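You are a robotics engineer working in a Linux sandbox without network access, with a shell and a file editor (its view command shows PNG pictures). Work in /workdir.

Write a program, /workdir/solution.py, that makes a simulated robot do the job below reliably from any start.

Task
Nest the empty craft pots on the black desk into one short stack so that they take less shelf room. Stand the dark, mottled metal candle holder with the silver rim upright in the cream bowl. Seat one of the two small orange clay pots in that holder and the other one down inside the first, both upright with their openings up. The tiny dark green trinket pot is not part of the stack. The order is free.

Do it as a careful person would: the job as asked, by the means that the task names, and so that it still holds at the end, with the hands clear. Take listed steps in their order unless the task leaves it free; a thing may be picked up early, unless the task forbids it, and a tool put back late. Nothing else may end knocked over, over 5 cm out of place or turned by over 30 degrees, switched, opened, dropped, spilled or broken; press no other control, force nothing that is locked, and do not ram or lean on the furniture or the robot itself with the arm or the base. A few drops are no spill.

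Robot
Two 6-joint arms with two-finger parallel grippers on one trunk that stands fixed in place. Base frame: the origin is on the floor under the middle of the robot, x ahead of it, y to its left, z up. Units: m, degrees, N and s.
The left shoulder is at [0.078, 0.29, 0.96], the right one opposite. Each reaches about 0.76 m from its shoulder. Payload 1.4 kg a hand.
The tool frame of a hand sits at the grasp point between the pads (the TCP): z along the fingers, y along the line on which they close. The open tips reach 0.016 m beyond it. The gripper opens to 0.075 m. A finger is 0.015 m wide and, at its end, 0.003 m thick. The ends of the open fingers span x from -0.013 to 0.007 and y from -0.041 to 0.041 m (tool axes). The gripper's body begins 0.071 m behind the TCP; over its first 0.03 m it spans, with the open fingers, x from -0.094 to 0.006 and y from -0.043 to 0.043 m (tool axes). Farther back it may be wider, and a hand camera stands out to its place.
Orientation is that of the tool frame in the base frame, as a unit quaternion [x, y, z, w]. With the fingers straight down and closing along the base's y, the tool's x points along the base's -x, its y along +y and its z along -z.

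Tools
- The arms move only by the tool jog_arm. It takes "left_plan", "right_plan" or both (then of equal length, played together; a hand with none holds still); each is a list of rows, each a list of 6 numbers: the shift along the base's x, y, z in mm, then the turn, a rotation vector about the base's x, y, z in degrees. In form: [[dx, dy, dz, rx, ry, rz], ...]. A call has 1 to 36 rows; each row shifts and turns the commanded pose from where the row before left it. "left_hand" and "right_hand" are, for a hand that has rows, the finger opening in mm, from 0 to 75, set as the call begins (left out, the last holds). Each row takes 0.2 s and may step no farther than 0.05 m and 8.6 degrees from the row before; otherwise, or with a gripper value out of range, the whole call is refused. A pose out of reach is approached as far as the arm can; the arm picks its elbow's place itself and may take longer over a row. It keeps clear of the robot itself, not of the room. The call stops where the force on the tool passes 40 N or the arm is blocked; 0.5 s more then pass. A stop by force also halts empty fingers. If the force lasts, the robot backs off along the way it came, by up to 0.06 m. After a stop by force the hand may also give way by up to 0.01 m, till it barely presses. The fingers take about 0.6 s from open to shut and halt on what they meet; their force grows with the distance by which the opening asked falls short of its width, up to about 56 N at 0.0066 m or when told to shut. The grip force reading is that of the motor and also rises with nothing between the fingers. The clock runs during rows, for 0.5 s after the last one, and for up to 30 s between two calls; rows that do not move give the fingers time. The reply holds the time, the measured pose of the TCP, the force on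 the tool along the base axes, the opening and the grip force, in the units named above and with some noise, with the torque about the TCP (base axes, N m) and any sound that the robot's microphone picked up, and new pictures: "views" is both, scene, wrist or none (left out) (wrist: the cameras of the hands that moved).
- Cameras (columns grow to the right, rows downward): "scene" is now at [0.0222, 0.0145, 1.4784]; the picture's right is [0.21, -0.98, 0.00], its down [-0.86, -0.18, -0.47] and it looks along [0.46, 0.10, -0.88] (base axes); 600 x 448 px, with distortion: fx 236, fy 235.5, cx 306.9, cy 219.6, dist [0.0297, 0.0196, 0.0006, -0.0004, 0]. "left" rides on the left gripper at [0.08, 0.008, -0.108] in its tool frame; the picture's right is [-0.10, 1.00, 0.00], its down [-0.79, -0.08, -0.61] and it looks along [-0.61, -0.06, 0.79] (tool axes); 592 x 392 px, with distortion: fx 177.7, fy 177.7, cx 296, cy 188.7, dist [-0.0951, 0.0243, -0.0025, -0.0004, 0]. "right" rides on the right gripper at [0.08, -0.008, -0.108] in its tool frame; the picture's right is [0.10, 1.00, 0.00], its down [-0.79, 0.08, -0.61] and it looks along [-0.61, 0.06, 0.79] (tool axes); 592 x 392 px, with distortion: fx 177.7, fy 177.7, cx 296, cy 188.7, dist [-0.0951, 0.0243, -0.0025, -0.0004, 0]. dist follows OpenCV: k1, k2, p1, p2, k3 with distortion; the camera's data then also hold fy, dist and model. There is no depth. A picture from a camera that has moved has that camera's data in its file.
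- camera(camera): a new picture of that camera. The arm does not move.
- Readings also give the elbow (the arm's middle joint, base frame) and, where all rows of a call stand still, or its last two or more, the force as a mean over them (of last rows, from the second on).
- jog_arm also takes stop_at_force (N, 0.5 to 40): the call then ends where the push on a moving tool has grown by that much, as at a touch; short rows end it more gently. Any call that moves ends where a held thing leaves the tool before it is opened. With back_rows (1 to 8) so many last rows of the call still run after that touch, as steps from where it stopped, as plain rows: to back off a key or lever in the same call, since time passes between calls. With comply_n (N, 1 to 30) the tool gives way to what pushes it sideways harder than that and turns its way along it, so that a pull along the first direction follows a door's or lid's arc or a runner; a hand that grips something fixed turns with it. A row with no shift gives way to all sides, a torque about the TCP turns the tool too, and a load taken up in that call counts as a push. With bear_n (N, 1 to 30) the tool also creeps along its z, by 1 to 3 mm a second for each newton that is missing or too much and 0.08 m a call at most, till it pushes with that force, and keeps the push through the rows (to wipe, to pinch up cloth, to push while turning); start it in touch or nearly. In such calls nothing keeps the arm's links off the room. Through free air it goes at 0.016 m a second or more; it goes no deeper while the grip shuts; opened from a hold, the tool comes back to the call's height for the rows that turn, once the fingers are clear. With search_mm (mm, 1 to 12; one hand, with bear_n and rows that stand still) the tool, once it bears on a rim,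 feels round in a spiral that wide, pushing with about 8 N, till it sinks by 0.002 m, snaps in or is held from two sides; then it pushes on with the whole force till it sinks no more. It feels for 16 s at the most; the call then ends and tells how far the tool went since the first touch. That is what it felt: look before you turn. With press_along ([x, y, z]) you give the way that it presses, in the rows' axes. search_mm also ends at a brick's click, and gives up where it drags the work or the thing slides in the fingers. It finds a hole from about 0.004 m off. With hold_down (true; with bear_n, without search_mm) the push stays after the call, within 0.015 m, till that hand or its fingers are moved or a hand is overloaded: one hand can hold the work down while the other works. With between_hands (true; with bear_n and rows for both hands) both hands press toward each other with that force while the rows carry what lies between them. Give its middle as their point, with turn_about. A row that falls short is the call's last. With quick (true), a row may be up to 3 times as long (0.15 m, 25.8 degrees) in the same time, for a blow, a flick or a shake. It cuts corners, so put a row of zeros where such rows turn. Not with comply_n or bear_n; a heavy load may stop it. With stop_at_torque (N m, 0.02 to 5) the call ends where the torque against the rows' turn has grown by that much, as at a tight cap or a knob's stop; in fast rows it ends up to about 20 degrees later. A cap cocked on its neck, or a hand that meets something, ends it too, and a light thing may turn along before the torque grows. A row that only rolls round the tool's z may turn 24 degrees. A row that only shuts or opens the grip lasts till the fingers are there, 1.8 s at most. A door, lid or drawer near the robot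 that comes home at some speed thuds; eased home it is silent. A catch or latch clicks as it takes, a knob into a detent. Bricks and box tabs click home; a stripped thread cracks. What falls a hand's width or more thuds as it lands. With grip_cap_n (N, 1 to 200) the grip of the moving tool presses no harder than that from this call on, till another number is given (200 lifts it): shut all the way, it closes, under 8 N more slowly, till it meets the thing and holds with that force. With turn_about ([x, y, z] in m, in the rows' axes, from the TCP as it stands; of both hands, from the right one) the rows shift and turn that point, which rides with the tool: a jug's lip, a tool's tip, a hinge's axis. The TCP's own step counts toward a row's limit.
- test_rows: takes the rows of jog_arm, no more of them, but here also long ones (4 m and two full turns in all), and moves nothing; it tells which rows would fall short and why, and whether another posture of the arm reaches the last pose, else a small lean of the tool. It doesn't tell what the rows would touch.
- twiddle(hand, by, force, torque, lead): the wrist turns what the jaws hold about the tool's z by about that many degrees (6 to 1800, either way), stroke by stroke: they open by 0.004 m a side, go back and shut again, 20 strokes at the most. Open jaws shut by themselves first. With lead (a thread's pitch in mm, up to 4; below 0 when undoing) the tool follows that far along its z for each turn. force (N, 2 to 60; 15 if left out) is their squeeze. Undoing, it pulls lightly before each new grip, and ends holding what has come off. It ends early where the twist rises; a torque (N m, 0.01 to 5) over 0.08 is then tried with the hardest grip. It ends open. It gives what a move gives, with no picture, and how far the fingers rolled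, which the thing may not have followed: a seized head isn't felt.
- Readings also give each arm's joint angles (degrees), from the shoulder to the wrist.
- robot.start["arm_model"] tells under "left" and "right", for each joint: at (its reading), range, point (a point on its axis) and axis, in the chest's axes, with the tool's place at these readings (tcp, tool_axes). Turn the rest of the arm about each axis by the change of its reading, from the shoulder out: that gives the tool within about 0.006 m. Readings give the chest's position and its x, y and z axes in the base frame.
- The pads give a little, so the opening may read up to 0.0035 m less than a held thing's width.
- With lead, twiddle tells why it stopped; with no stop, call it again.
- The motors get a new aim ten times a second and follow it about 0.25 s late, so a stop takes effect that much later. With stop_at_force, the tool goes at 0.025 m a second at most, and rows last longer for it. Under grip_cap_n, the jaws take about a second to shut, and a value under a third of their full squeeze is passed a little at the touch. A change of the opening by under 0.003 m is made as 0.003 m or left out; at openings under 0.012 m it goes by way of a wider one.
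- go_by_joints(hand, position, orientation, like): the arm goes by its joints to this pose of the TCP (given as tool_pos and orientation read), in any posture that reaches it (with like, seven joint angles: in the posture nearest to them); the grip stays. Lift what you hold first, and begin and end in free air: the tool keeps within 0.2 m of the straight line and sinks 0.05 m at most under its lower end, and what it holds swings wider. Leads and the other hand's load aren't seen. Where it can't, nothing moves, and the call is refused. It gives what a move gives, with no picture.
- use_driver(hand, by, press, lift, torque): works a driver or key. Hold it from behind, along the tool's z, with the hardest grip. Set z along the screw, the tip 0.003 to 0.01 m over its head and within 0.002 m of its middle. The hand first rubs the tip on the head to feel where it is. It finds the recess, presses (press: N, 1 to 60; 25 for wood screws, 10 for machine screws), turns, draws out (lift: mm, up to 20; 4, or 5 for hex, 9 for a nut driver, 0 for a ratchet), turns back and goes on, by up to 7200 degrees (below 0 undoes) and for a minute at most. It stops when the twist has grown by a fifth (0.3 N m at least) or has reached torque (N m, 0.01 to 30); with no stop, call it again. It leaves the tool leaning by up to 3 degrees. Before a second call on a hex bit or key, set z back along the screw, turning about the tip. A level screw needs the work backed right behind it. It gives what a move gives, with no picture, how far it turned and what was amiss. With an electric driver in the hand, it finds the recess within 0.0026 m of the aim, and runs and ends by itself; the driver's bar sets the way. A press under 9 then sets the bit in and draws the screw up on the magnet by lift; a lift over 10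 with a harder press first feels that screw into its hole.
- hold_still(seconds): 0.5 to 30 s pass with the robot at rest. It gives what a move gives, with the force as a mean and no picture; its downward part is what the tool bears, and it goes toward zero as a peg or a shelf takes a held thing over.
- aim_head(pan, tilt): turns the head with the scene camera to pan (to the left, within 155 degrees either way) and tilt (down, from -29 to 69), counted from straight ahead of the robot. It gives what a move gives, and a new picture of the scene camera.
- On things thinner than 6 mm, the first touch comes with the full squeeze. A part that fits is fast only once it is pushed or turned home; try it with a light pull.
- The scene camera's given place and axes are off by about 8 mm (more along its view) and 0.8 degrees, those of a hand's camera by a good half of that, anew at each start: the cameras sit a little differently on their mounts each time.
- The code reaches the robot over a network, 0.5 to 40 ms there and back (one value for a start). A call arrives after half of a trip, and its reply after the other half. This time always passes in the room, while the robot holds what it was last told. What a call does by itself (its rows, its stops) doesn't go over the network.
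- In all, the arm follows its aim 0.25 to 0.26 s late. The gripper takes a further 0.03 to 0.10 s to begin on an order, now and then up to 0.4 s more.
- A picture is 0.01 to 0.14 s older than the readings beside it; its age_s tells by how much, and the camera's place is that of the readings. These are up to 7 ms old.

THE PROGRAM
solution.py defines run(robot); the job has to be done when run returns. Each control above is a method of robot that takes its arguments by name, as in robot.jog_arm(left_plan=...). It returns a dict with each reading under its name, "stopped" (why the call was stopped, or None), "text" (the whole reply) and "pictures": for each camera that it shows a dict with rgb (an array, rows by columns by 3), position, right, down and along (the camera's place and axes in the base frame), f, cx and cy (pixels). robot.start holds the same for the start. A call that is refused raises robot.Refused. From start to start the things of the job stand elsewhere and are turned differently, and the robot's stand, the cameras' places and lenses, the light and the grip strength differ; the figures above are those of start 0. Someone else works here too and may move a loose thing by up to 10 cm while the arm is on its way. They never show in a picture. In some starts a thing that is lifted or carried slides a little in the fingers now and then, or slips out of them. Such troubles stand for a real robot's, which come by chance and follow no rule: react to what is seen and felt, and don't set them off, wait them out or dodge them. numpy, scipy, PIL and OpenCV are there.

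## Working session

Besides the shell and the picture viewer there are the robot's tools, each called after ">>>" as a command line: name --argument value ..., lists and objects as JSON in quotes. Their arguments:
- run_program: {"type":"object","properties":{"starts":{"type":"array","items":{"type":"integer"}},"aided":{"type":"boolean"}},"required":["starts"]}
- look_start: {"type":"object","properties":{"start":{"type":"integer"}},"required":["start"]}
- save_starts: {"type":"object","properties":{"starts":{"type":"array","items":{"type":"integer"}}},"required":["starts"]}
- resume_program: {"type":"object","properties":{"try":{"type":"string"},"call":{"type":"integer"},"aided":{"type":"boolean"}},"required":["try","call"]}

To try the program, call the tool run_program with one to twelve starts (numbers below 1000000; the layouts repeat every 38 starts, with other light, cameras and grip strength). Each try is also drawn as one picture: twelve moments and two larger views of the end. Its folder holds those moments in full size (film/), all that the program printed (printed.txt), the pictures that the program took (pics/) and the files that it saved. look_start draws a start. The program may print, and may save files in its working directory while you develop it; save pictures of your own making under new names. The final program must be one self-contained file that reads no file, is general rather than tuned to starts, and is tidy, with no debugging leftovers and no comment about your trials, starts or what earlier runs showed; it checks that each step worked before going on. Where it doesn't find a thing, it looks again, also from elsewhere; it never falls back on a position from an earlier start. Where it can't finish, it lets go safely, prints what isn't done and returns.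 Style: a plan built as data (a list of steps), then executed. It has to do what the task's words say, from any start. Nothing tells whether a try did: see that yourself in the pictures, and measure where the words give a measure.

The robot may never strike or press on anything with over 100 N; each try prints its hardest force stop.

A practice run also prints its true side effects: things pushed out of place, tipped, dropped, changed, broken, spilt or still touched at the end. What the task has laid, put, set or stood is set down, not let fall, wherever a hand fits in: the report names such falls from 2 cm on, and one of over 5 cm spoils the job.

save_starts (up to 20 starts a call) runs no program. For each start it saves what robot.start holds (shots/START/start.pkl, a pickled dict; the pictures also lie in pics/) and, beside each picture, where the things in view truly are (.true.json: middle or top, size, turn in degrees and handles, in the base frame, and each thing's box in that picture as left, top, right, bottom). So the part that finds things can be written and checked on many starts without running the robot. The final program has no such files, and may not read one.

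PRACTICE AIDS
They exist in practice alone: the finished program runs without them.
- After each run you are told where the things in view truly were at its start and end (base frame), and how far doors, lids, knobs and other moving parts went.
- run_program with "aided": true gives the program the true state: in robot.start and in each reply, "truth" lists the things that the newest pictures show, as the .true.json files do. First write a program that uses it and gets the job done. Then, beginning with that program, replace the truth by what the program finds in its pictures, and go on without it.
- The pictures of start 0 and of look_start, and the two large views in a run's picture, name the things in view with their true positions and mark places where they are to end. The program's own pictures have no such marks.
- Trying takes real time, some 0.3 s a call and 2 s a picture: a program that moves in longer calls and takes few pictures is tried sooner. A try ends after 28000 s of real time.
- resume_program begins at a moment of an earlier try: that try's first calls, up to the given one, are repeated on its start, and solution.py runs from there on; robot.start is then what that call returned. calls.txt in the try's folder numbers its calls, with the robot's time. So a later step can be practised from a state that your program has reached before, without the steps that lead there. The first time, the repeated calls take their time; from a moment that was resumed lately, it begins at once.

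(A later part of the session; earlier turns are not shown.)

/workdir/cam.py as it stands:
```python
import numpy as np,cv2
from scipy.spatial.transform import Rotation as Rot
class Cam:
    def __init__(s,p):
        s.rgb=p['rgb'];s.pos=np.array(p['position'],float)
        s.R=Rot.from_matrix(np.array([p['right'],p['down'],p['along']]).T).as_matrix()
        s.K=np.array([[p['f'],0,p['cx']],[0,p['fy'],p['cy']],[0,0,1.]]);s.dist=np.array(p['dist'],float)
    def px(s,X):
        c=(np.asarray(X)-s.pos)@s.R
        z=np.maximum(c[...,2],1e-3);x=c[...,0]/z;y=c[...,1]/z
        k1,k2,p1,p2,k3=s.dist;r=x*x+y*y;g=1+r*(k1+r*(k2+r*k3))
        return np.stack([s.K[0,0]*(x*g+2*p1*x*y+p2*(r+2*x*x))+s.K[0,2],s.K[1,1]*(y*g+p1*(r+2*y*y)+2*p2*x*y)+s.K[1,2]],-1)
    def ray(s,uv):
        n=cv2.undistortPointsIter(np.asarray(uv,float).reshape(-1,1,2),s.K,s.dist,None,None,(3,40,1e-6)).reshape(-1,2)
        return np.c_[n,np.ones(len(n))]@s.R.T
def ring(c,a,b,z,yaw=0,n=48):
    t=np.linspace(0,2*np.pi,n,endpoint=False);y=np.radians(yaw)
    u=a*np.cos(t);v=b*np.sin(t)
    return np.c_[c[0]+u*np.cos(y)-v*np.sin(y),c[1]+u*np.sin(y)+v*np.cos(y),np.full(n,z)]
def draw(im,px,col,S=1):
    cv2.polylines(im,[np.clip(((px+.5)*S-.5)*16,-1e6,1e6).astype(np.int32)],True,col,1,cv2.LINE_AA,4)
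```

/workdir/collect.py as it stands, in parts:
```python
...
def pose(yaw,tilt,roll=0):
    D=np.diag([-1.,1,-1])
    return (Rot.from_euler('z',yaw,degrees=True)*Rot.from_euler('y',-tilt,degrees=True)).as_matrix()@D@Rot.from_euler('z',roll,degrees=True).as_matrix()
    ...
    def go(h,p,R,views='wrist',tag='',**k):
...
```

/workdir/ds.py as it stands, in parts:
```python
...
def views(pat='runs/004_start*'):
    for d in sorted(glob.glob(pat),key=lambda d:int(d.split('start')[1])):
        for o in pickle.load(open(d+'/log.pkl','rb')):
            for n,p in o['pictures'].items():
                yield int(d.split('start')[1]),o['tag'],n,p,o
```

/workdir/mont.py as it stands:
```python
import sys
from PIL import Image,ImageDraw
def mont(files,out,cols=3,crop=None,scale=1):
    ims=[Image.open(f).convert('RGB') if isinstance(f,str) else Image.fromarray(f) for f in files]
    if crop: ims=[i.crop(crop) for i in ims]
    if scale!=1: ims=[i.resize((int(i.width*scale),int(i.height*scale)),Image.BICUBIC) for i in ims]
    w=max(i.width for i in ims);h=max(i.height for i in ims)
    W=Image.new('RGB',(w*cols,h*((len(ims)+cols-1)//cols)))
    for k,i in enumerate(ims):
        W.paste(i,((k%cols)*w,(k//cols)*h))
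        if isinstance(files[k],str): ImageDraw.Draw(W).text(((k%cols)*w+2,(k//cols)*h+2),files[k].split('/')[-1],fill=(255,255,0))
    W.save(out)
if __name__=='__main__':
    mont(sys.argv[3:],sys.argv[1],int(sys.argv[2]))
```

View /workdir/v/a.png

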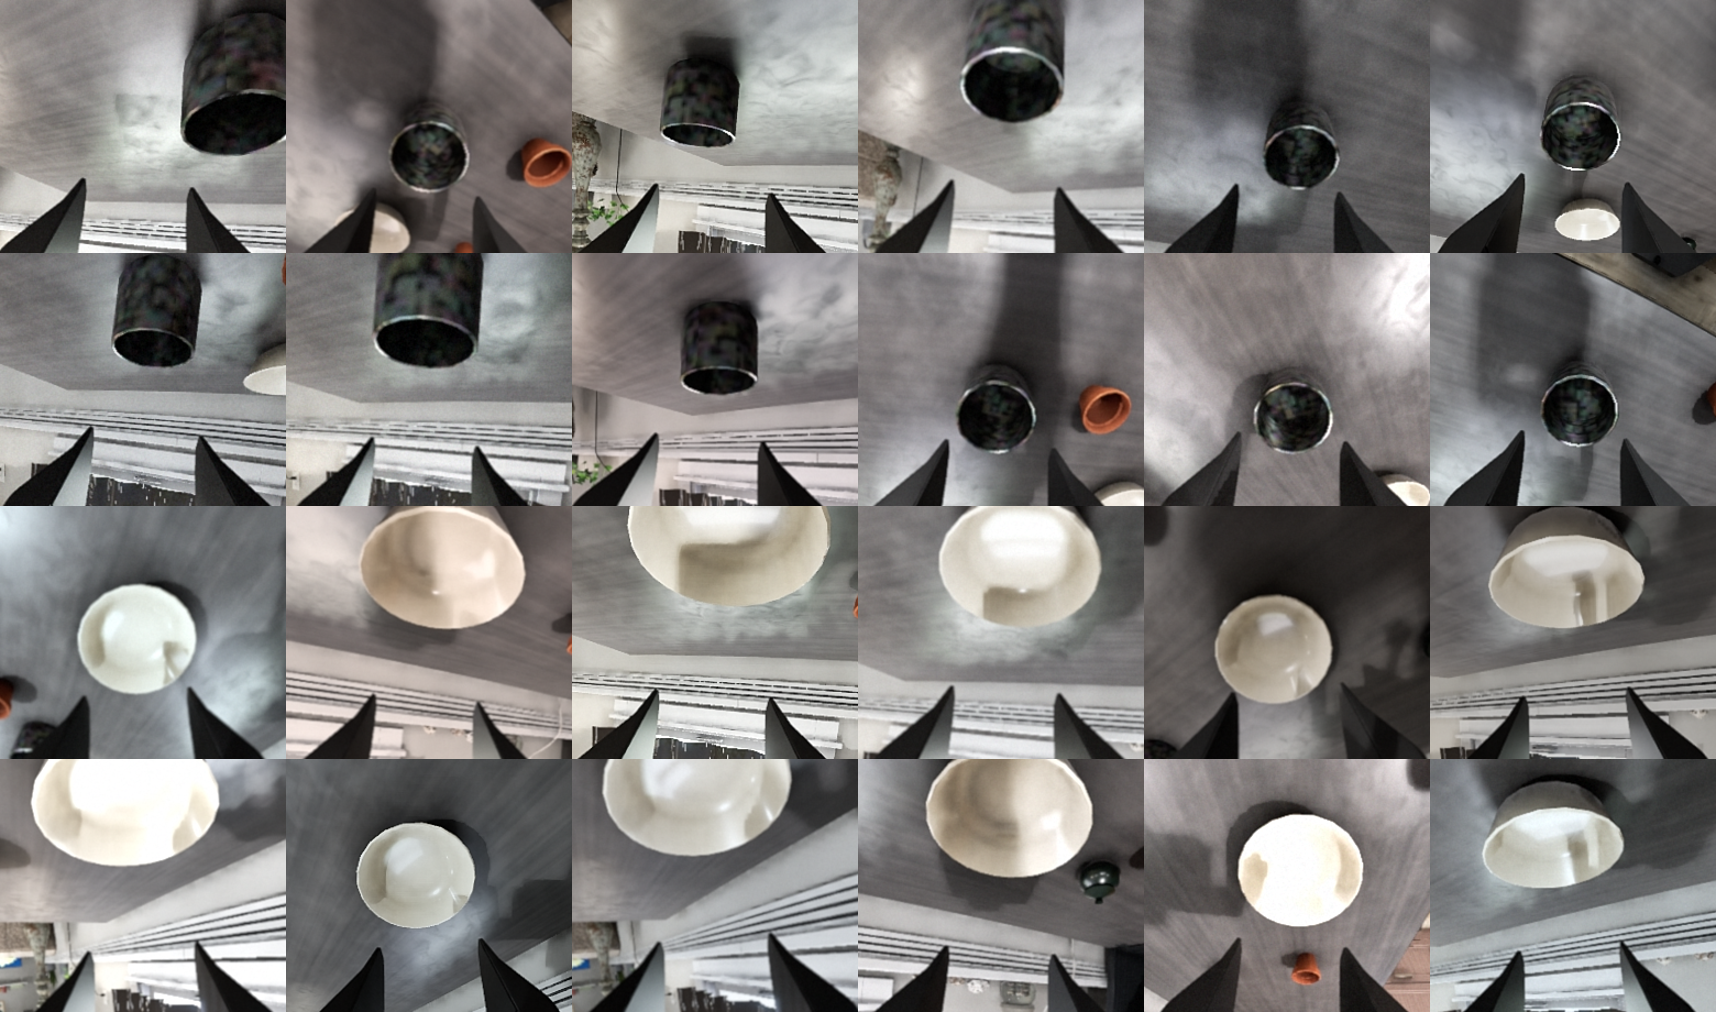

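```bash
cd /workdir; cat > fit0.py <<'E'
import numpy as np,cv2
from cam import *
from scipy.ndimage import map_coordinates as mc
T=np.linspace(0,2*np.pi,48,endpoint=False)
def oval(a,b,z): return np.c_[a*np.cos(T),b*np.sin(T),np.full(len(T),z)]
SH={'pot':dict(parts=[[(.0270,.0235,.047),(.026,.0226,.035)],[(.0235,.0205,.035),(.0165,.0144,0.)]],rim=None,feat='red'),
    'holder':dict(parts=[[(.041,.041,.062),(.042,.042,0.)]],rim=(.039,.039,.062),feat='dark'),
    'bowl':dict(parts=[],rim=(.064,.061,.043),feat='light')}
def feats(rgb):
    f=cv2.GaussianBlur(rgb.astype(np.float32),(0,0),0.7)
    L=np.log(f.mean(2)+25)
    red=np.clip((f[...,0]-f[...,1])/(f[...,0]+f[...,1]+20),0,.3)*3
    return dict(red=red,dark=-L,light=L)
def outline(cam,sh,p,R,n=48):
    out=[];polys=[]
    for part in sh['parts']:
        X=np.vstack([oval(*r) for r in part]);u=cam.px(X@R.T+p).astype(np.float32)
        h=cv2.convexHull(u,returnPoints=False)[:,0];polys.append((X[h],u[h]))
    if sh['rim']:
        X=oval(*sh['rim']);polys.append((X,cam.px(X@R.T+p).astype(np.float32)))
    k=len(sh['parts'])
    for i,(X,u) in enumerate(polys):
        X=np.vstack([X,X[:1]]);v=np.vstack([u,u[:1]]);d=np.diff(v,axis=0);l=np.linalg.norm(d,axis=1)+1e-9
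        s=np.r_[0,np.cumsum(l)];t=(np.arange(n)+.5)/n*s[-1];j=np.searchsorted(s,t)-1;w=((t-s[j])/l[j])[:,None]
        P=X[j]*(1-w)+X[j+1]*w;U=v[j]*(1-w)+v[j+1]*w;N=np.c_[d[j,1],-d[j,0]]/l[j,None]
        N*=np.sign(cv2.contourArea(u,True))
        keep=np.ones(n,bool)
        if i<k:
            for m in range(k):
                if m!=i: keep&=np.array([cv2.pointPolygonTest(polys[m][1],(float(a),float(b)),True)<-0.7 for a,b in U])
            if sh['rim']: keep&=P[:,2]<sh['rim'][2]-0.004
        out.append(np.c_[P,N,np.full(n,i)][keep])
    o=np.vstack(out);return o[:,:3],o[:,3:5],o[:,5]
def search(F,U,N,reach,free):
    s=np.arange(-reach-1,reach+1.01,.5);G=(U[:,None]+s[None,:,None]*N[:,None]).astype(np.float32)
    v=cv2.remap(F,G[...,0],G[...,1],cv2.INTER_LINEAR,borderMode=cv2.BORDER_REPLICATE)
    g=v[:,:-4]-v[:,4:];s=s[2:-2]
    j=np.argmax(g*np.exp(-.5*(s/reach)**2),1);jj=np.clip(j,1,len(s)-2);i=np.arange(len(U))
    a,b,c=g[i,jj-1],g[i,jj],g[i,jj+1]
    off=s[jj]+.5*np.clip(.5*(a-c)/np.minimum(a-2*b+c,-1e-6),-1,1)
    ok=cv2.remap(free,U[:,:1].astype(np.float32),U[:,1:].astype(np.float32),cv2.INTER_NEAREST)[:,0]>0
    return off,np.clip(b/.25,0,1)*(j==jj)*ok,ok
def fingers(cam,hand,opening=0.075):
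    free=np.ones(cam.rgb.shape[:2],np.uint8);free[:3]=0;free[-3:]=0;free[:,:3]=0;free[:,-3:]=0
    if hand is not None:
        p,R=hand
        for sg in(1,-1):
            X=np.array([[x,sg*(opening/2+y),z] for x,y,z in [(.007,-.004,.02),(.007,.007,.02),(-.012,-.004,.02),(.009,.025,-.07),(.009,-.004,-.07),(-.09,-.004,-.07),(-.09,.025,-.07)]])
            cv2.fillConvexPoly(free,cv2.convexHull(cam.px(X@R.T+p).astype(np.int32)),0)
    return free
def coarse(cam,F,free,sh,p,R,span=30):
    X,N,_=outline(cam,sh,p,R,24);U=cam.px(X@R.T+p);c=U.mean(0)
    B=cv2.GaussianBlur(F,(0,0),1.2);gx=cv2.Sobel(B,cv2.CV_32F,1,0)/8*free;gy=cv2.Sobel(B,cv2.CV_32F,0,1)/8*free
    d=np.arange(-span,span+1,2.);D=np.stack(np.meshgrid(d,d),-1).reshape(-1,1,2);best=(-1,)
    for k in(.84,.92,1,1.08,1.17):
        G=(c+(U-c)*k+D).astype(np.float32)
        g=-(cv2.remap(gx,G[...,0],G[...,1],1)*N[:,0]+cv2.remap(gy,G[...,0],G[...,1],1)*N[:,1])
        sc=np.tanh(g/.06).mean(1);i=sc.argmax()
        if sc[i]>best[0]:best=(sc[i],k,D[i,0])
    mid=p+R@[0,0,X[:,2].mean()];r=cam.ray(cam.px(mid)+best[2])[0];r/=np.linalg.norm(r)
    return best[0],p+cam.pos+r*np.linalg.norm(mid-cam.pos)/best[1]-mid
def fit(cam,F,free,items,x0,prior,sig,reaches=(6,4,3,2,2)):
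    x=x0.copy()
    for reach in reaches:
        C=[]
        for sh,fn in items:
            p,R=fn(x);X,N,_=outline(cam,sh,p,R);U=cam.px(X@R.T+p);off,w,ok=search(F[sh['feat']],U,N,reach,free)
            C.append((fn,X,N,U+off[:,None]*N,w,ok))
        W=np.concatenate([c[4] for c in C])
        def res(x):
            o=[]
            for fn,X,N,V,w,ok in C:
                p,R=fn(x);o.append(((cam.px(X@R.T+p)-V)*N).sum(1))
            return np.concatenate(o)
        for it in range(3):
            r=res(x);J=np.array([(res(x+e*1e-5)-r)/1e-5 for e in np.eye(len(x))]).T
            w=W/(1+(r/(reach*.35))**2)/1.0
            H=J.T@(J*w[:,None])+np.diag(1/sig**2)
            x=x-np.linalg.solve(H,J.T@(w*r)+(x-prior)/sig**2)
    r=res(x);k=np.cumsum([0]+[len(c[1]) for c in C]);good=W*(np.abs(r)<1)
    return x,np.linalg.inv(H),[(good[a:b].sum()/max(1,c[5].sum()),c[5].mean()) for a,b,c in zip(k,k[1:],C)],np.sum(W*np.minimum(r*r,1.5))/max(W.sum(),1)
KIND={'small clay pot':'pot','votive holder':'holder','sorting bowl':'bowl'}
E
cat > t4.py <<'E'
from fit0 import *;from ds import *;from mont import mont
np.set_printoptions(precision=1,suppress=True,linewidth=200)
out=[];ims=[]
for s,tag,n,pic,o in views():
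    if n=='scene' or tag=='park':continue
    cam=Cam(pic);F=feats(cam.rgb);tp=np.array(o[n+'_tool_pos']);tR=Rot.from_quat(o[n+'_orientation']).as_matrix()
    free=fingers(cam,(tp,tR));objs=[]
    for t in o['truth']:
        if t['name'] not in KIND:continue
        sh=SH[KIND[t['name']]];p=np.r_[t['centre'][:2],.74];R=Rot.from_euler('z',t['yaw'],degrees=True).as_matrix()
        c=(p-cam.pos)@cam.R
        if c[2]<0.5*np.linalg.norm(c):continue
        sc,p2=coarse(cam,F[sh['feat']],free,sh,p,R)
        if sc<.35:continue
        x,_,q,_=fit(cam,F,free,[(sh,lambda x:(x[:3],Rot.from_rotvec(x[3:]).as_matrix()@R))],np.r_[p2,0,0,0],np.r_[p2,0,0,0],np.r_[.03,.03,.03,.08,.08,.05])
        if q[0][0]>.45 and q[0][1]>.5: objs.append((KIND[t['name']],p,R,x))
    if len(objs)<2:continue
    from scipy.optimize import least_squares
    def tr(x,p):return Rot.from_rotvec(x[3:]).inv().apply(p-tp-x[:3])+tp
    x0=least_squares(lambda x:np.r_[np.concatenate([np.r_[(cam.px(tr(x,p+[0,0,.03]))-cam.px(y[:3]+[0,0,.03])),(tr(x,p)-y[:3])*200] for k,p,R,y in objs]),x[:3]/.02,x[3:]/.1],np.zeros(6)).x
    items=[(SH[k],lambda x,p=p,R=R:(tr(x,p),Rot.from_rotvec(x[3:]).inv().as_matrix()@R)) for k,p,R,y in objs]
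    x,C,q,e=fit(cam,F,free,items,x0,np.zeros(6),np.r_[.03,.03,.03,.2,.2,.2])
    out.append((s,tag,n,pic,o,[(k,p,R) for k,p,R,y in objs],x))
    if s in(2,5,10,19):print(s,n,tag.ljust(12),len(objs),'dt',x[:3]*1000,'rot(tool)',np.degrees(x[3:]@tR),'q',np.array(q)[:,0],np.round(o[n+'_joint angles'])[[0,1,3,4]])
    im=cam.rgb.copy()
    for sh,fn in items:
        p,R=fn(x);X,N,_=outline(cam,sh,p,R)
        for u in cam.px(X@R.T+p):cv2.circle(im,tuple(int(round(a)) for a in u),0,(0,255,0))
    im[free==0]//=2;ims.append(im)
pickle.dump(out,open('fits.pkl','wb'));print(len(out))
mont(ims[3::9][:9],'v/a.png',3,crop=(0,0,592,300))
E
time python3 t4.py
```

```text
2 left pot_far      3 dt [-10.7  -5.2  -3.9] rot(tool) [-2.5 -0.9 -3.1] q [0.6 0.6 0.9] [35. 40. 56. 83.]
2 left pot_mid      2 dt [-5.9  0.5 -1.1] rot(tool) [-2.1 -0.5 -2.8] q [0.6 0.6] [35. 57. 42. 76.]
2 left pot_near     2 dt [ 9.4 -0.4 -3.7] rot(tool) [ 1.9  9.3 -8.2] q [0.3 0.5] [35. 61. 45. 69.]
2 left pot_far      3 dt [ 2.9  6.4 -1.6] rot(tool) [ 2.4  1.1 -0.4] q [0.9 0.6 0.7] [19. 54. 34. 57.]
2 left pot_mid      2 dt [ 3.5  2.1 -3.5] rot(tool) [ 1.7  1.9 -1.1] q [0.8 0.5] [19. 59. 49. 24.]
2 left pot_near     2 dt [ 2.9  2.1 -3.1] rot(tool) [ 1.7  1.8 -0.9] q [0.8 0.6] [19. 65. 49. 18.]
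2 right bowl_far     2 dt [ 8.1  0.1 -1.7] rot(tool) [-0.5  2.9 -1.2] q [0.9 0.6] [17. 53. 38. 53.]
2 right bowl_mid     2 dt [ 1.4  2.  -4. ] rot(tool) [ 0.1  2.4 -1.3] q [0.8 0.8] [17. 58. 50. 22.]
2 right bowl_near    2 dt [-1.2  1.4 -4.2] rot(tool) [ 0.3  1.9 -1.4] q [0.9 0.8] [17. 65. 50. 16.]
2 right holder_far   3 dt [-9.9  4.4  6.7] rot(tool) [ 3.   0.2 -1.1] q [0.8 0.6 0.9] [24. 45. 50. 85.]
2 right holder_mid   3 dt [-8.4  2.   3.7] rot(tool) [ 2.6  0.3 -2. ] q [0.7 0.6 0.9] [24. 56. 43. 74.]
2 right holder_near  2 dt [-7.3  0.2 -0.1] rot(tool) [ 1.4 -1.3 -2.7] q [0.7 0.7] [24. 59. 45. 68.]
5 left pot_far      2 dt [22.1 -4.4 -0.8] rot(tool) [-0.8 -1.8  2.9] q [0.9 0.7] [14. 37. 61. 81.]
5 left pot_mid      3 dt [16.4 -1.9 -4.5] rot(tool) [-0.  -3.   2.6] q [0.5 0.6 0.6] [14. 56. 43. 79.]
5 left pot_near     3 dt [15.9 -2.8 -5.5] rot(tool) [-0.  -3.3  2.6] q [0.7 0.6 0.4] [14. 60. 46. 71.]
5 right bowl_far     3 dt [-0.9  6.1  2.4] rot(tool) [ 2.4  0.1 -1.2] q [0.8 0.4 0.9] [25. 52. 38. 57.]
5 right holder_far   2 dt [-8.7  9.  10.5] rot(tool) [ 3.6 -0.9 -0.3] q [0.7 0.8] [ 6. 52. 37. 60.]
5 right pot_far      3 dt [ 4.3 -1.9 -4.9] rot(tool) [ 0.9 -0.8 -1. ] q [0.6 0.7 1. ] [40. 31. 72. 77.]
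5 right pot_mid      3 dt [ 3.4  0.2 -8.7] rot(tool) [ 1.9 -1.9 -0.5] q [0.8 0.6 0.9] [40. 51. 54. 75.]
10 left bowl_far     2 dt [ 10.3  11.3 -11. ] rot(tool) [ 4.4 -2.2  1.2] q [0.5 1. ] [ 9. 52. 43. 39.]
10 left bowl_mid     2 dt [ 5.6  4.6 -5.3] rot(tool) [ 2.9 -2.6  1. ] q [0.6 0.7] [ 9. 68. 35. 21.]
10 left bowl_near    2 dt [ 8.3  4.1 -2.4] rot(tool) [ 2.5 -1.   1.4] q [0.6 0.9] [ 9. 70. 42. 12.]
10 left pot_far      3 dt [ 3.8 10.5  4.2] rot(tool) [3.2 0.  1.2] q [0.3 0.8 0.5] [26. 54. 36. 61.]
10 left pot_mid      2 dt [ 1.8 -1.8 -3.9] rot(tool) [-0.3 -0.6  0.6] q [0.6 0.6] [26. 57. 50. 29.]
10 left pot_near     2 dt [ 5.   0.6 -5.6] rot(tool) [ 1.  -2.2  0.5] q [0.4 0.5] [26. 63. 51. 22.]
10 left pot_far      3 dt [ 4.8  4.4 -5.4] rot(tool) [ 2.8 -1.3  0.8] q [0.6 0.6 0.9] [ 8. 58. 22. 88.]
10 left pot_mid      4 dt [ 4.7  1.1 -2.2] rot(tool) [ 2. -1.  1.] q [0.4 0.5 0.6 0.8] [ 8. 56. 46. 53.]
10 left pot_near     4 dt [ 3.2  0.1 -0.5] rot(tool) [ 1.6 -0.5  0.9] q [0.5 0.7 0.6 0.7] [ 8. 60. 48. 46.]
10 right holder_far   2 dt [ 2.1  6.7 41.2] rot(tool) [ 3.2 -2.5 -1.3] q [0.8 0.9] [22. 66. 27. 33.]
10 right holder_mid   2 dt [-4.9  0.4 14.7] rot(tool) [ 2.2 -2.1 -1.3] q [0.9 0.7] [22. 68. 35. 21.]
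10 right holder_near  3 dt [-1.2 -1.  12.2] rot(tool) [ 1.  -2.5 -1.4] q [0.8 0.5 0.6] [22. 69. 40. 15.]
19 left bowl_far     2 dt [ 8.   0.5 -3.2] rot(tool) [ 0.5 -4.3  2.3] q [0.5 1. ] [ 9. 52. 43. 42.]
19 left bowl_mid     2 dt [ 4.8 -3.   6.8] rot(tool) [-0.  -3.5  2.2] q [0.5 1. ] [ 9. 63. 46. 16.]
19 left pot_far      4 dt [ 8.1 -9.7 -0. ] rot(tool) [-1.2 -1.6  1.9] q [0.5 0.7 0.7 0.8] [26. 55. 30. 88.]
19 left pot_mid      4 dt [ 7.2 -8.8  2.4] rot(tool) [-1.  -1.6  2. ] q [0.5 0.7 0.8 0.6] [26. 56. 44. 60.]
19 left pot_near     4 dt [ 7.7 -8.1  3. ] rot(tool) [-0.9 -1.5  2.1] q [0.6 0.9 0.8 0.5] [26. 60. 47. 52.]
19 right holder_near  2 dt [-1.5  0.3  6.6] rot(tool) [-0.5  3.7  3.2] q [0.6 0.7] [12. 67. 44. 12.]
19 right pot_far      2 dt [ -7.4  -2.  -10.2] rot(tool) [-0.8 -3.1  4. ] q [0.8 0.8] [24. 55. 32. 81.]
19 right pot_mid      4 dt [ 0.3  4.4 -0.4] rot(tool) [0.1 1.  4.7] q [0.7 1.  0.6 0.7] [24. 54. 48. 50.]
19 right pot_near     2 dt [-0.1  3.6 -3.7] rot(tool) [-1.  -1.   4.1] q [0.7 0.6] [24. 59. 51. 43.]
115
real	0m21.412s
user	0m19.589s
sys	0m0.629s
```

View /workdir/v/a.png

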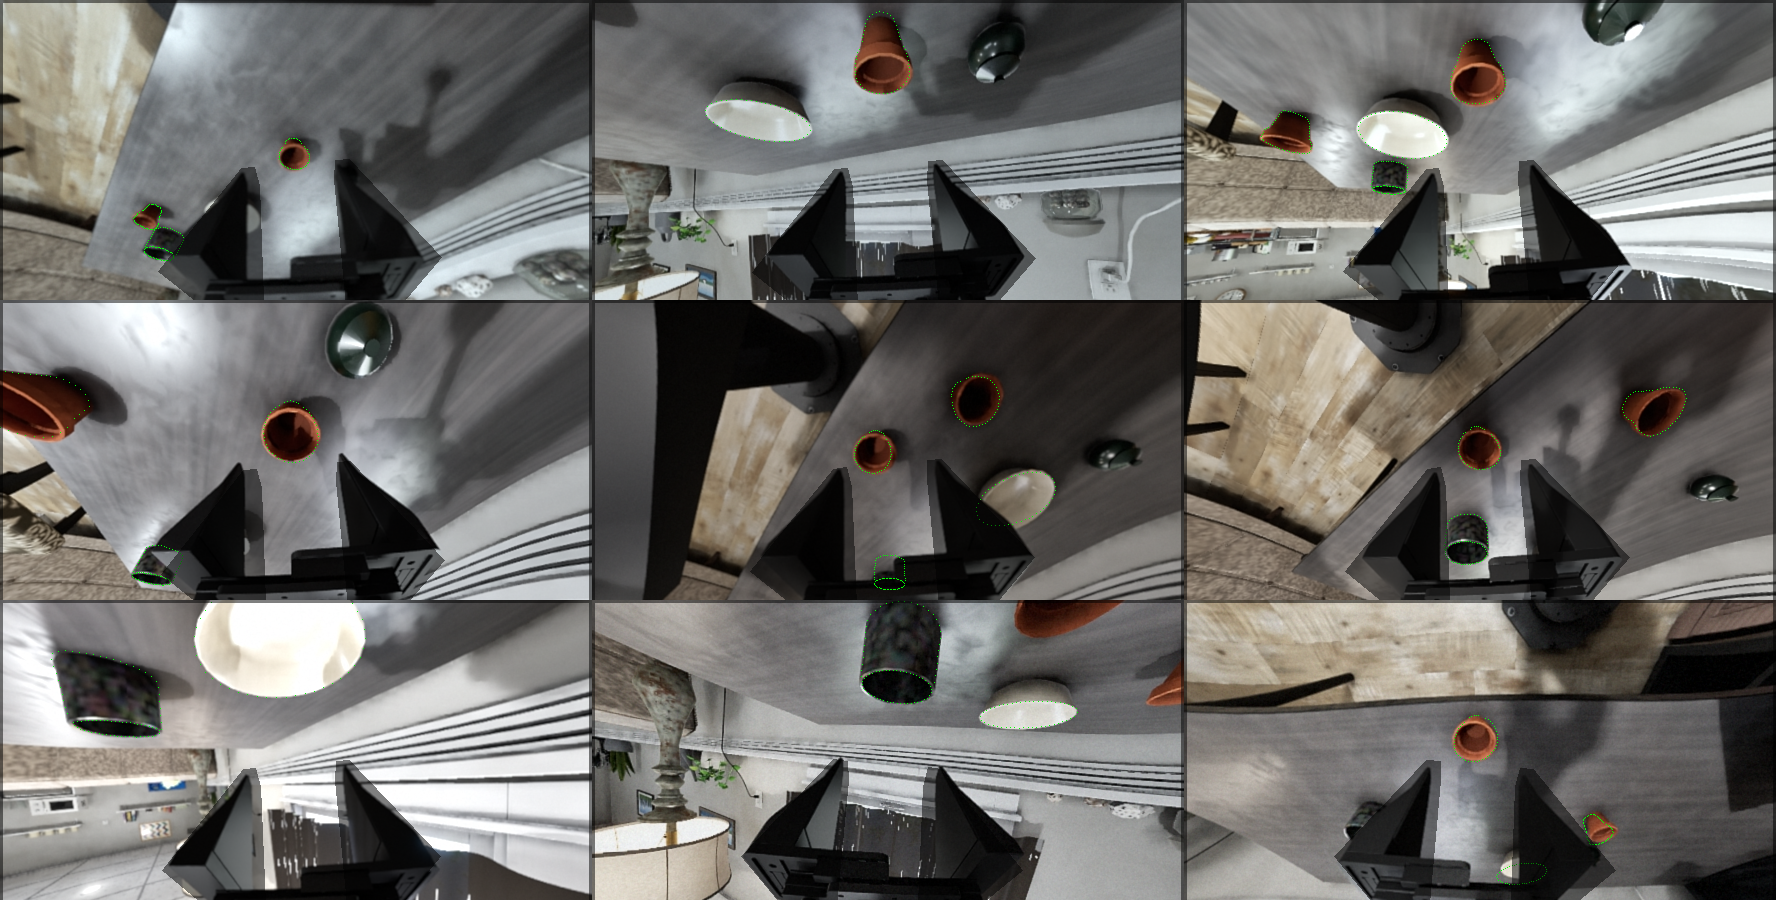

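```bash
cd /workdir; cat > t5.py <<'E'
from fit0 import *;import pickle,copy,sys
np.set_printoptions(precision=2,suppress=True,linewidth=200)
D=pickle.load(open('fits.pkl','rb'))
names='pa pb ca cb cz ba bb fa fb ptop pcx pcy hr htop hrim hrimz hbot bowla bowlb bowlz dred ddark dlight'.split()
th=np.array([27,23.5,26,22.6,35,23.5,20.5,16.5,14.4,47,0,0,41,62,39,62,42,64,61,43,0,0,0],float)
def shapes(t):
    d=dict(zip(names,t/1000));globals().update(d)
    return {'pot':dict(parts=[[(pa,pb,ptop),(ca,cb,cz)],[(ba,bb,cz),(fa,fb,0.)]],rim=None,feat='red',d=dred*1000),
    'holder':dict(parts=[[(hr,hr,htop),(hbot,hbot,0.)]],rim=(hrim,hrim,hrimz),feat='dark',d=ddark*1000),
    'bowl':dict(parts=[],rim=(bowla,bowlb,bowlz),feat='light',d=dlight*1000)}
import fit0
def dist(cam,sh,p,R,V,part):
    polys=[]
    for pt in sh['parts']:
        u=cam.px(np.vstack([oval(*r) for r in pt])@R.T+p);polys.append(u[cv2.convexHull(u.astype(np.float32),returnPoints=False)[:,0]])
    if sh['rim']:polys.append(cam.px(oval(*sh['rim'])@R.T+p))
    out=np.zeros(len(V))
    for i,u in enumerate(polys):
        m=part==i;e=np.roll(u,-1,0)-u;n=np.c_[e[:,1],-e[:,0]];n/=np.linalg.norm(n,axis=1)[:,None]+1e-12;n*=np.sign(cv2.contourArea(u.astype(np.float32),True))
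        out[m]=(V[m]@n.T-(u*n).sum(1)).max(1)
    return out-sh['d']
V=[]
for s,tag,n,pic,o,objs,x in D:
    if len(objs)<2 or np.abs(x[:3]).max()>.025:continue
    cam=Cam(pic);tp=np.array(o[n+'_tool_pos']);tR=Rot.from_quat(o[n+'_orientation']).as_matrix()
    V.append([cam,feats(cam.rgb),fingers(cam,(tp,tR)),tp,objs,x.copy()])
for outer in range(5):
    S=shapes(th);H=np.zeros((len(th),)*2);g=np.zeros(len(th));tot=[];back=[]
    for v in V:
        cam,F,free,tp,objs,x=v
        def P(x,p,R):
            Q=Rot.from_rotvec(x[3:]).inv();return Q.apply(p-tp-x[:3])+tp,Q.as_matrix()@R
        C=[]
        for k,p,R in objs:
            pp,RR=P(x,p,R);X,N,part=outline(cam,S[k],pp,RR);U=cam.px(X@RR.T+pp);off,w,ok=search(F[S[k]['feat']],U,N,2.5,free);C.append((k,p,R,U+off[:,None]*N,part,w))
        W=np.concatenate([c[5] for c in C])
        res=lambda x,S:np.concatenate([dist(cam,S[k],*P(x,p,R),U,part) for k,p,R,U,part,w in C])
        r=res(x,S);w=W/(1+(r/.7)**2);tot.append(np.median(np.abs(r[W>.5])))
        Jx=np.array([(res(x+e*1e-5,S)-r)/1e-5 for e in np.eye(6)]).T
        Jt=np.array([(res(x,shapes(th+e*.02))-r)/.02 for e in np.eye(len(th))]).T
        A=np.linalg.inv(Jx.T@(Jx*w[:,None])+np.eye(6)*100);B=Jx.T@(Jt*w[:,None]);gx=Jx.T@(w*r)
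        H+=Jt.T@(Jt*w[:,None])-B.T@A@B;g+=Jt.T@(w*r)-B.T@A@gx;back.append((A,B,gx))
    dt=-np.linalg.solve(H+np.eye(len(th))*2,g)*1.3;th+=dt
    for v,(A,B,gx) in zip(V,back):v[5]=v[5]-A@(gx+B@dt)
    print(np.mean(tot))
print({k:round(float(a),2) for k,a in zip(names,th)})
E
time python3 t5.py
```

```text
0.5521593025253468
0.37566288895727307
0.3409145422591296
0.3272936462725062
0.32145487260846284
{'pa': 26.74, 'pb': 26.57, 'ca': 26.61, 'cb': 26.43, 'cz': 35.9, 'ba': 23.61, 'bb': 22.99, 'fa': 16.94, 'fb': 17.05, 'ptop': 46.03, 'pcx': 0.0, 'pcy': 0.0, 'hr': 42.52, 'htop': 61.56, 'hrim': 39.31, 'hrimz': 62.26, 'hbot': 42.13, 'bowla': 64.2, 'bowlb': 64.1, 'bowlz': 41.65, 'dred': -0.12, 'ddark': -1.12, 'dlight': 0.39}
real	0m20.417s
user	0m19.009s
sys	0m0.488s
```

```bash
cd /workdir; cat > t6.py <<'E'
from fit0 import *;import pickle
from mont import mont
D=pickle.load(open('fits.pkl','rb'));ims=[];K=[]
for s,tag,n,pic,o,objs,x in D:
    cam=Cam(pic);tp=np.array(o[n+'_tool_pos']);Q=Rot.from_rotvec(x[3:]).inv()
    for k,p,R in objs:
        d=cam.pos-p;el=d[2]/np.linalg.norm(d)
        if k=='holder' or np.linalg.norm(d)>.27 or el<.8 or abs(cam.px(p)[0]-296)>80:continue
        h,r={'pot':(.046,.036),'bowl':(.042,.075)}[k]
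        g=np.linspace(-r,r,250);G=np.stack([*np.meshgrid(g,g),np.full((250,250),h)],-1).reshape(-1,3)@R.T+p
        U=cam.px(Q.apply(G-tp-x[:3])+tp).reshape(250,250,2).astype(np.float32)
        im=cv2.remap(cam.rgb,U[...,0],U[...,1],cv2.INTER_CUBIC)
        cv2.circle(im,(125,125),int(round(125*{'pot':.027,'bowl':.064}[k]/r)),(0,255,0));ims.append(im);K.append(k)
mont([i for i,k in zip(ims,K) if k=='pot'][:9]+[i for i,k in zip(ims,K) if k=='bowl'][:3],'v/a.png',6)
E
python3 t6.py
```

```text
(no output)
```

View /workdir/v/a.png

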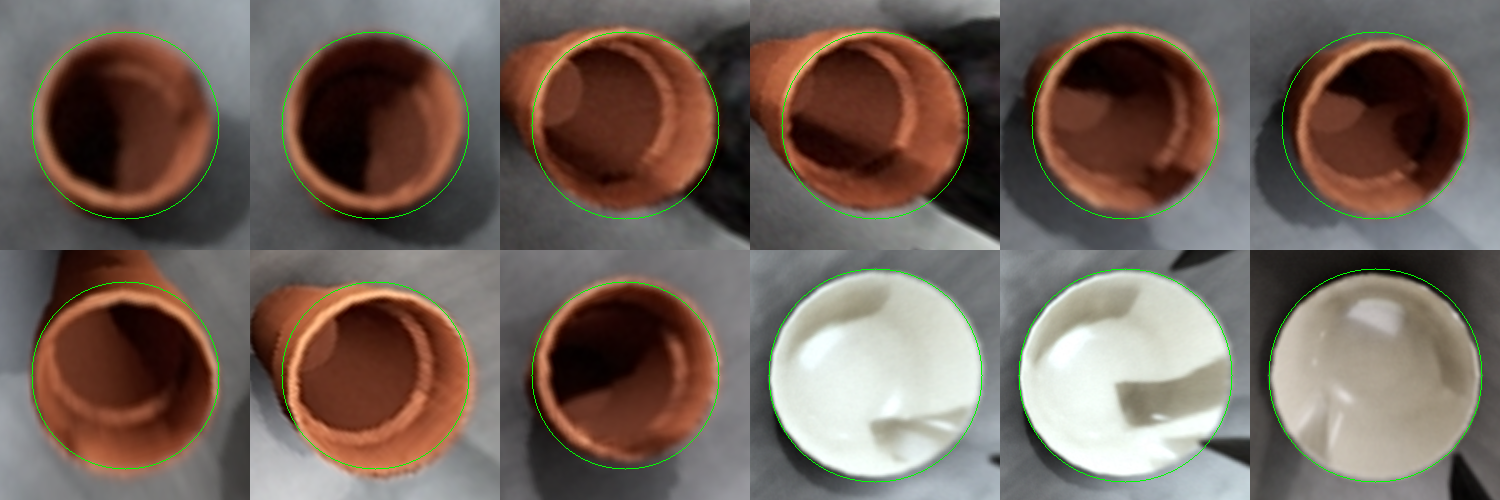

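```bash
cd /workdir; python3 - <<'E'
src=open('collect.py').read()
head=src[:src.index("    park={")]
open('solution.py','w').write(head+'''
    go('left',[0.42,0.2,1.03],pose(0,10),views='none')
    go('right',[0.25,-0.45,1.05],pose(-10,20),views='none')
    go('right',[0.40,-0.15,1.12],pose(20,30),views='none')
    go('right',[0.43,0.03,1.14],pose(70,50),tag='side')
    go('left',[0.42,0.2,1.03],pose(80,10),views='none',left_hand=30)
    go('left',[0.42,0.2,1.03],pose(-20,10),views='none',left_hand=30)
    go('right',[0.43,0.03,1.14],pose(70,50),tag='side',views='both')
    go('left',[0.44,0.16,1.07],pose(-80,0),views='none',left_hand=30)
    go('right',[0.43,-0.02,1.14],pose(70,50),tag='side',views='both')
    go('right',[0.3,-0.4,1.05],pose(0,20),views='none')
    for w in (75,60,40,20,0):
        go('left',[0.45,0.3,1.0],pose(0,50),tag='f%d'%w,left_hand=w,views='none')
        go('left',[0.45,0.3,1.0],pose(0,50),tag='f%d'%w)
    pickle.dump(log,open('log.pkl','wb'))
''')
E
```

```text
(no output)
```

>>> run_program --starts '[10]' --aided true

```text
start 10: the program ran to its end; ended at 37 s after 20 calls; force stops 0; side effects: none; picture: runs/005_start10/film.png
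truly, at the start (base frame, m): votive holder middle [0.767, -0.022, 0.771], turned 58.0 degrees; sorting bowl middle [0.753, 0.193, 0.762], turned 138.0 degrees; small clay pot middle [0.636, 0.021, 0.763], turned 133.0 degrees; small clay pot middle [0.617, 0.223, 0.763], turned -125.0 degrees; trinket pot lid middle [0.617, 0.405, 0.781], turned -45.0 degrees; trinket pot middle [0.617, 0.405, 0.757], turned -45.0 degrees
truly, at the end (base frame, m): votive holder middle [0.767, -0.022, 0.771], turned 58.0 degrees; sorting bowl middle [0.753, 0.193, 0.762], turned 138.0 degrees; small clay pot middle [0.636, 0.021, 0.763], turned 133.0 degrees; small clay pot middle [0.617, 0.223, 0.763], turned -125.0 degrees; trinket pot lid middle [0.617, 0.405, 0.781], turned -45.0 degrees; trinket pot middle [0.617, 0.405, 0.757], turned -45.0 degrees
go left [0.44 0.16 1.07] err [-0.0191  0.0392 -0.0384] None
go left [0.45 0.3  1.  ] err [-0.0197  0.0353 -0.0405] None
go left [0.45 0.3  1.  ] err [-0.0197  0.0353 -0.0405] None
go left [0.45 0.3  1.  ] err [-0.0198  0.0356 -0.0404] None
go left [0.45 0.3  1.  ] err [-0.0198  0.0356 -0.0404] None
go left [0.45 0.3  1.  ] err [-0.0199  0.0364 -0.0406] None
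go left [0.45 0.3  1.  ] err [-0.0199  0.0365 -0.0406] None
go left [0.45 0.3  1.  ] err [-0.0195  0.0365 -0.0402] None
go left [0.45 0.3  1.  ] err [-0.0196  0.0366 -0.0402] None
go left [0.45 0.3  1.  ] err [-0.0195  0.0367 -0.0403] None
go left [0.45 0.3  1.  ] err [-0.0195  0.0367 -0.0403] None
```

```bash
cd /workdir; python3 - <<'E'
import pickle,cv2
from cam import *;from mont import mont
log=pickle.load(open('runs/005_start10/log.pkl','rb'))
ims=[]
for o in log:
    if o['tag']=='side':
        c=Cam(o['pictures']['right']);im=(255*(c.rgb/255)**.6).astype(np.uint8);im=cv2.resize(im,None,fx=2,fy=2,interpolation=cv2.INTER_CUBIC)
        p=np.array(o['left_tool_pos']);R=Rot.from_quat(o['left_orientation']).as_matrix()
        for X in ([0,0,0],[.08,.008,-.108],[-.0446,0,-.166],[-.094,0,-.071],[.006,0,-.071]):
            u=c.px(p+R@X)*2;cv2.circle(im,tuple(u.astype(int)),3,(255,0,0))
        draw(im,c.px(p+R@[.08,.008,-.108]+np.c_[np.cos(np.arange(40)*.157),np.sin(np.arange(40)*.157)]@c.R[:,:2].T*.025),(0,255,0),2)
        ims.append(im[0:560,300:860])
for o in log:
    if o['tag'] in('f75','f20','f0') and o['pictures']:
        c=Cam(o['pictures']['left']);im=(255*(c.rgb/255)**.6).astype(np.uint8)
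        ims.append(cv2.resize(im[140:327,205:392],None,fx=3,fy=3,interpolation=cv2.INTER_CUBIC))
mont(ims,'v/a.png',3)
E
```

```text
(no output)
```

View /workdir/v/a.png

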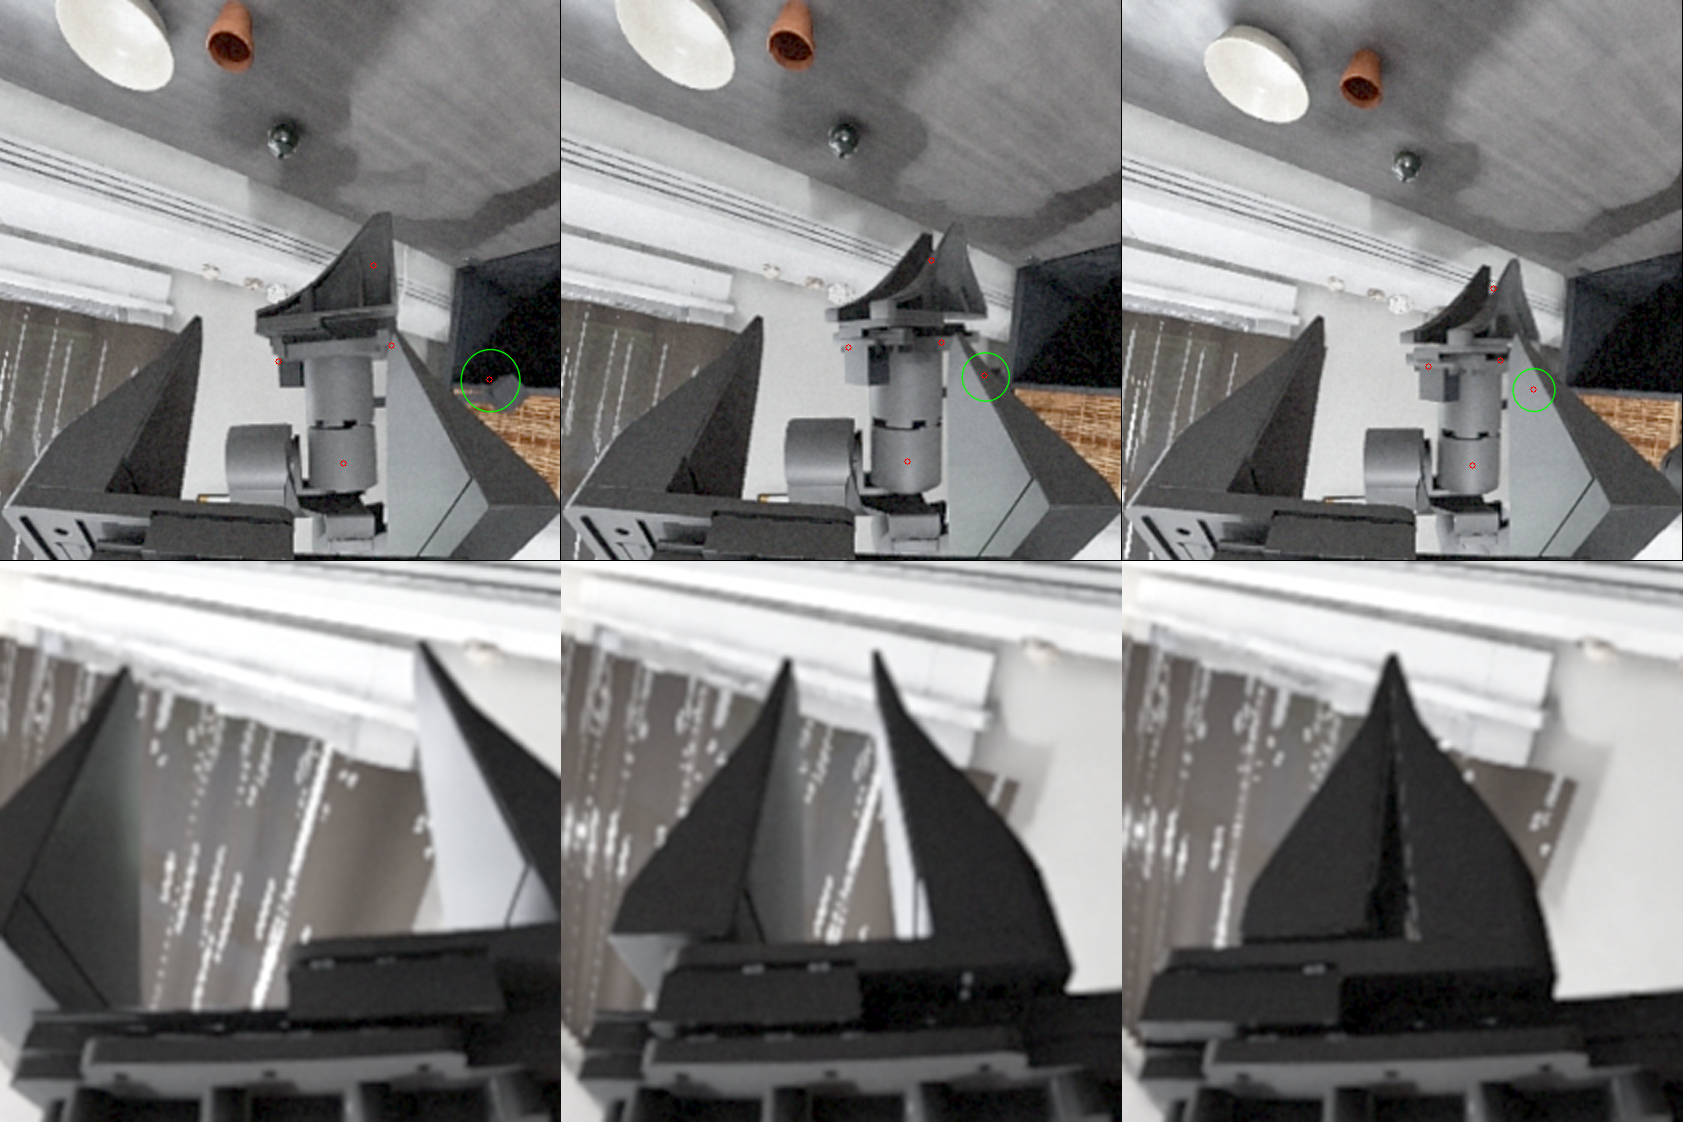

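```bash
cd /workdir; cat > t7.py <<'E'
from fit0 import *;from ds import *;from mont import mont
np.set_printoptions(precision=1,suppress=True,linewidth=200)
G={}
for pat in('runs/004_start*','runs/005_start*'):
  for s,tag,n,pic,o in views(pat):
    if n=='scene':continue
    cam=Cam(pic);tp=np.array(o[n+'_tool_pos']);tR=Rot.from_quat(o[n+'_orientation']).as_matrix()
    cam.pos=np.array([.08,.008 if n=='left' else -.008,-.108]);cam.R=tR.T@cam.R
    G.setdefault((pat[5:8],s,n),[]).append((cam,-np.sqrt(cv2.GaussianBlur(cam.rgb.mean(2).astype(np.float32),(0,0),.7)+10)/6,o[n+'_opening']))
print(cam.R.T.round(4).tolist(), (tR.T@(np.array(pic['position'])-tp)).round(4).tolist())
Z=np.array([.014,.006,-.002,-.010,-.018,-.026]);zz=np.linspace(.013,-.026,20)
th=np.array([1.5,3.5,6,9,12,15])/1000
def pts(th,w):
    t=np.interp(-zz,-Z,th);return np.array([np.c_[np.full(20,.006),sg*(w/2+t),zz] for sg in(1,-1)])
def corr(cam,F,w,th,m,reach):
    X=pts(th,w);U=cam.px(X-m);d=np.gradient(U,axis=1);N=np.stack([d[...,1],-d[...,0]],-1);N/=np.linalg.norm(N,axis=2)[...,None];N*=np.sign(N[...,:1])*np.array([1,-1])[:,None,None]
    U=U.reshape(-1,2);N=N.reshape(-1,2);off,wt,_=search(F,U,N,reach,np.ones(F.shape,np.uint8));return U+off[:,None]*N,N,wt
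M={k:np.zeros(3) for k in G}
for reach in(10,8,6,4,3,2,2,2,2,2):
    H=np.zeros((6,6));g=np.zeros(6);back={};Q={}
    for k,L in G.items():
        C=[(c,w,*corr(c,F,w,th,M[k],reach)) for c,F,w in L];W=np.concatenate([c[4] for c in C])
        res=lambda m,th:np.concatenate([((c.px(pts(th,w).reshape(-1,3)-m)-V)*N).sum(1) for c,w,V,N,_ in C])
        r=res(M[k],th);w=W/(1+(r/(reach*.4))**2)
        Jx=np.array([(res(M[k]+e*1e-5,th)-r)/1e-5 for e in np.eye(3)]).T;Jt=np.array([(res(M[k],th+e*1e-5)-r)/1e-5 for e in np.eye(6)]).T
        A=np.linalg.inv(Jx.T@(Jx*w[:,None])+np.eye(3)/.001**2);B=Jx.T@(Jt*w[:,None]);gx=Jx.T@(w*r)+M[k]/.001**2
        H+=Jt.T@(Jt*w[:,None])-B.T@A@B;g+=Jt.T@(w*r)-B.T@A@gx;back[k]=(A,B,gx);Q[k]=np.median(np.abs(r[W>.5]))
    dt=-np.linalg.solve(H+np.eye(6)*1e6,g);th+=dt
    for k,(A,B,gx) in back.items():M[k]=M[k]-A@(gx+B@dt)
print(th*1000)
for k in G:print(k,M[k]*1000,round(Q[k],2),len(G[k]))
m=np.array(list(M.values()))*1000;print(m.mean(0),m.std(0))
ims=[]
for k in list(G)[::3][:8]:
    c,F,w=G[k][-1];im=cv2.resize((255*(c.rgb/255)**.6).astype(np.uint8),None,fx=4,fy=4,interpolation=cv2.INTER_CUBIC)
    for u in c.px(np.vstack([pts(th,w).reshape(-1,3),[[.006,w/2,.016],[.006,-w/2,.016]]])-M[k]):cv2.circle(im,tuple(((u+.5)*4-.5).round().astype(int)),1,(0,255,0))
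    ims.append(im[600:900,1000:1400])
mont(ims,'v/a.png',4)
E
python3 t7.py
```

```text
[[-0.0969, 0.9953, -0.0011], [-0.7874, -0.0773, -0.6115], [-0.6087, -0.0584, 0.7912]] [0.0807, 0.0082, -0.1079]
[ 2.9  4.3  5.8  7.1  9.9 13.4]
('004', 0, 'left') [ 0.3  4.8 -0.7] 0.22 8
('004', 0, 'right') [-2.5  4.4  1.6] 0.17 8
('004', 2, 'left') [ 0.4  0.  -1. ] 0.3 8
('004', 2, 'right') [5.3 1.8 1.1] 0.27 8
('004', 3, 'left') [-1.  -1.7  2.3] 0.21 5
('004', 3, 'right') [-2.8  1.3  6.2] 0.34 11
('004', 5, 'left') [-5.7  0.4 -2.2] 0.26 5
('004', 5, 'right') [-1.9 -3.3 -0.3] 0.27 11
('004', 6, 'left') [-4.  -0.5  0.8] 0.15 11
('004', 6, 'right') [ 3.2 -0.6 -0.8] 0.29 5
('004', 8, 'left') [ 0.3 -2.1  0.1] 0.17 11
('004', 8, 'right') [-4.7 -0.5 -2.4] 0.13 5
('004', 10, 'left') [0.2 0.2 3.3] 0.16 11
('004', 10, 'right') [-6.4 -1.4 -0.1] 0.2 5
('004', 13, 'left') [ 1.  -0.4 -3.2] 0.2 8
('004', 13, 'right') [3.1 3.3 0. ] 0.25 8
('004', 19, 'left') [-6.6  0.   1. ] 0.21 8
('004', 19, 'right') [-0.5  4.3 -0.8] 0.24 8
('004', 23, 'left') [-2.2  1.5 -0.9] 0.47 5
('004', 23, 'right') [2.6 0.7 2.4] 0.17 11
('004', 30, 'left') [-1.6 -2.1 -2.5] 0.15 8
('004', 30, 'right') [-2.  -3.3  0.2] 0.12 8
('004', 33, 'left') [ 2.5  2.3 -0.8] 0.26 8
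('004', 33, 'right') [-1.4 -0.7 -2.1] 0.23 8
('005', 10, 'right') [-6.1 -1.4 -1. ] 0.19 3
('005', 10, 'left') [0.4 0.4 3.1] 0.31 5
[-1.2  0.3  0.1] [3.1 2.2 2.1]
```

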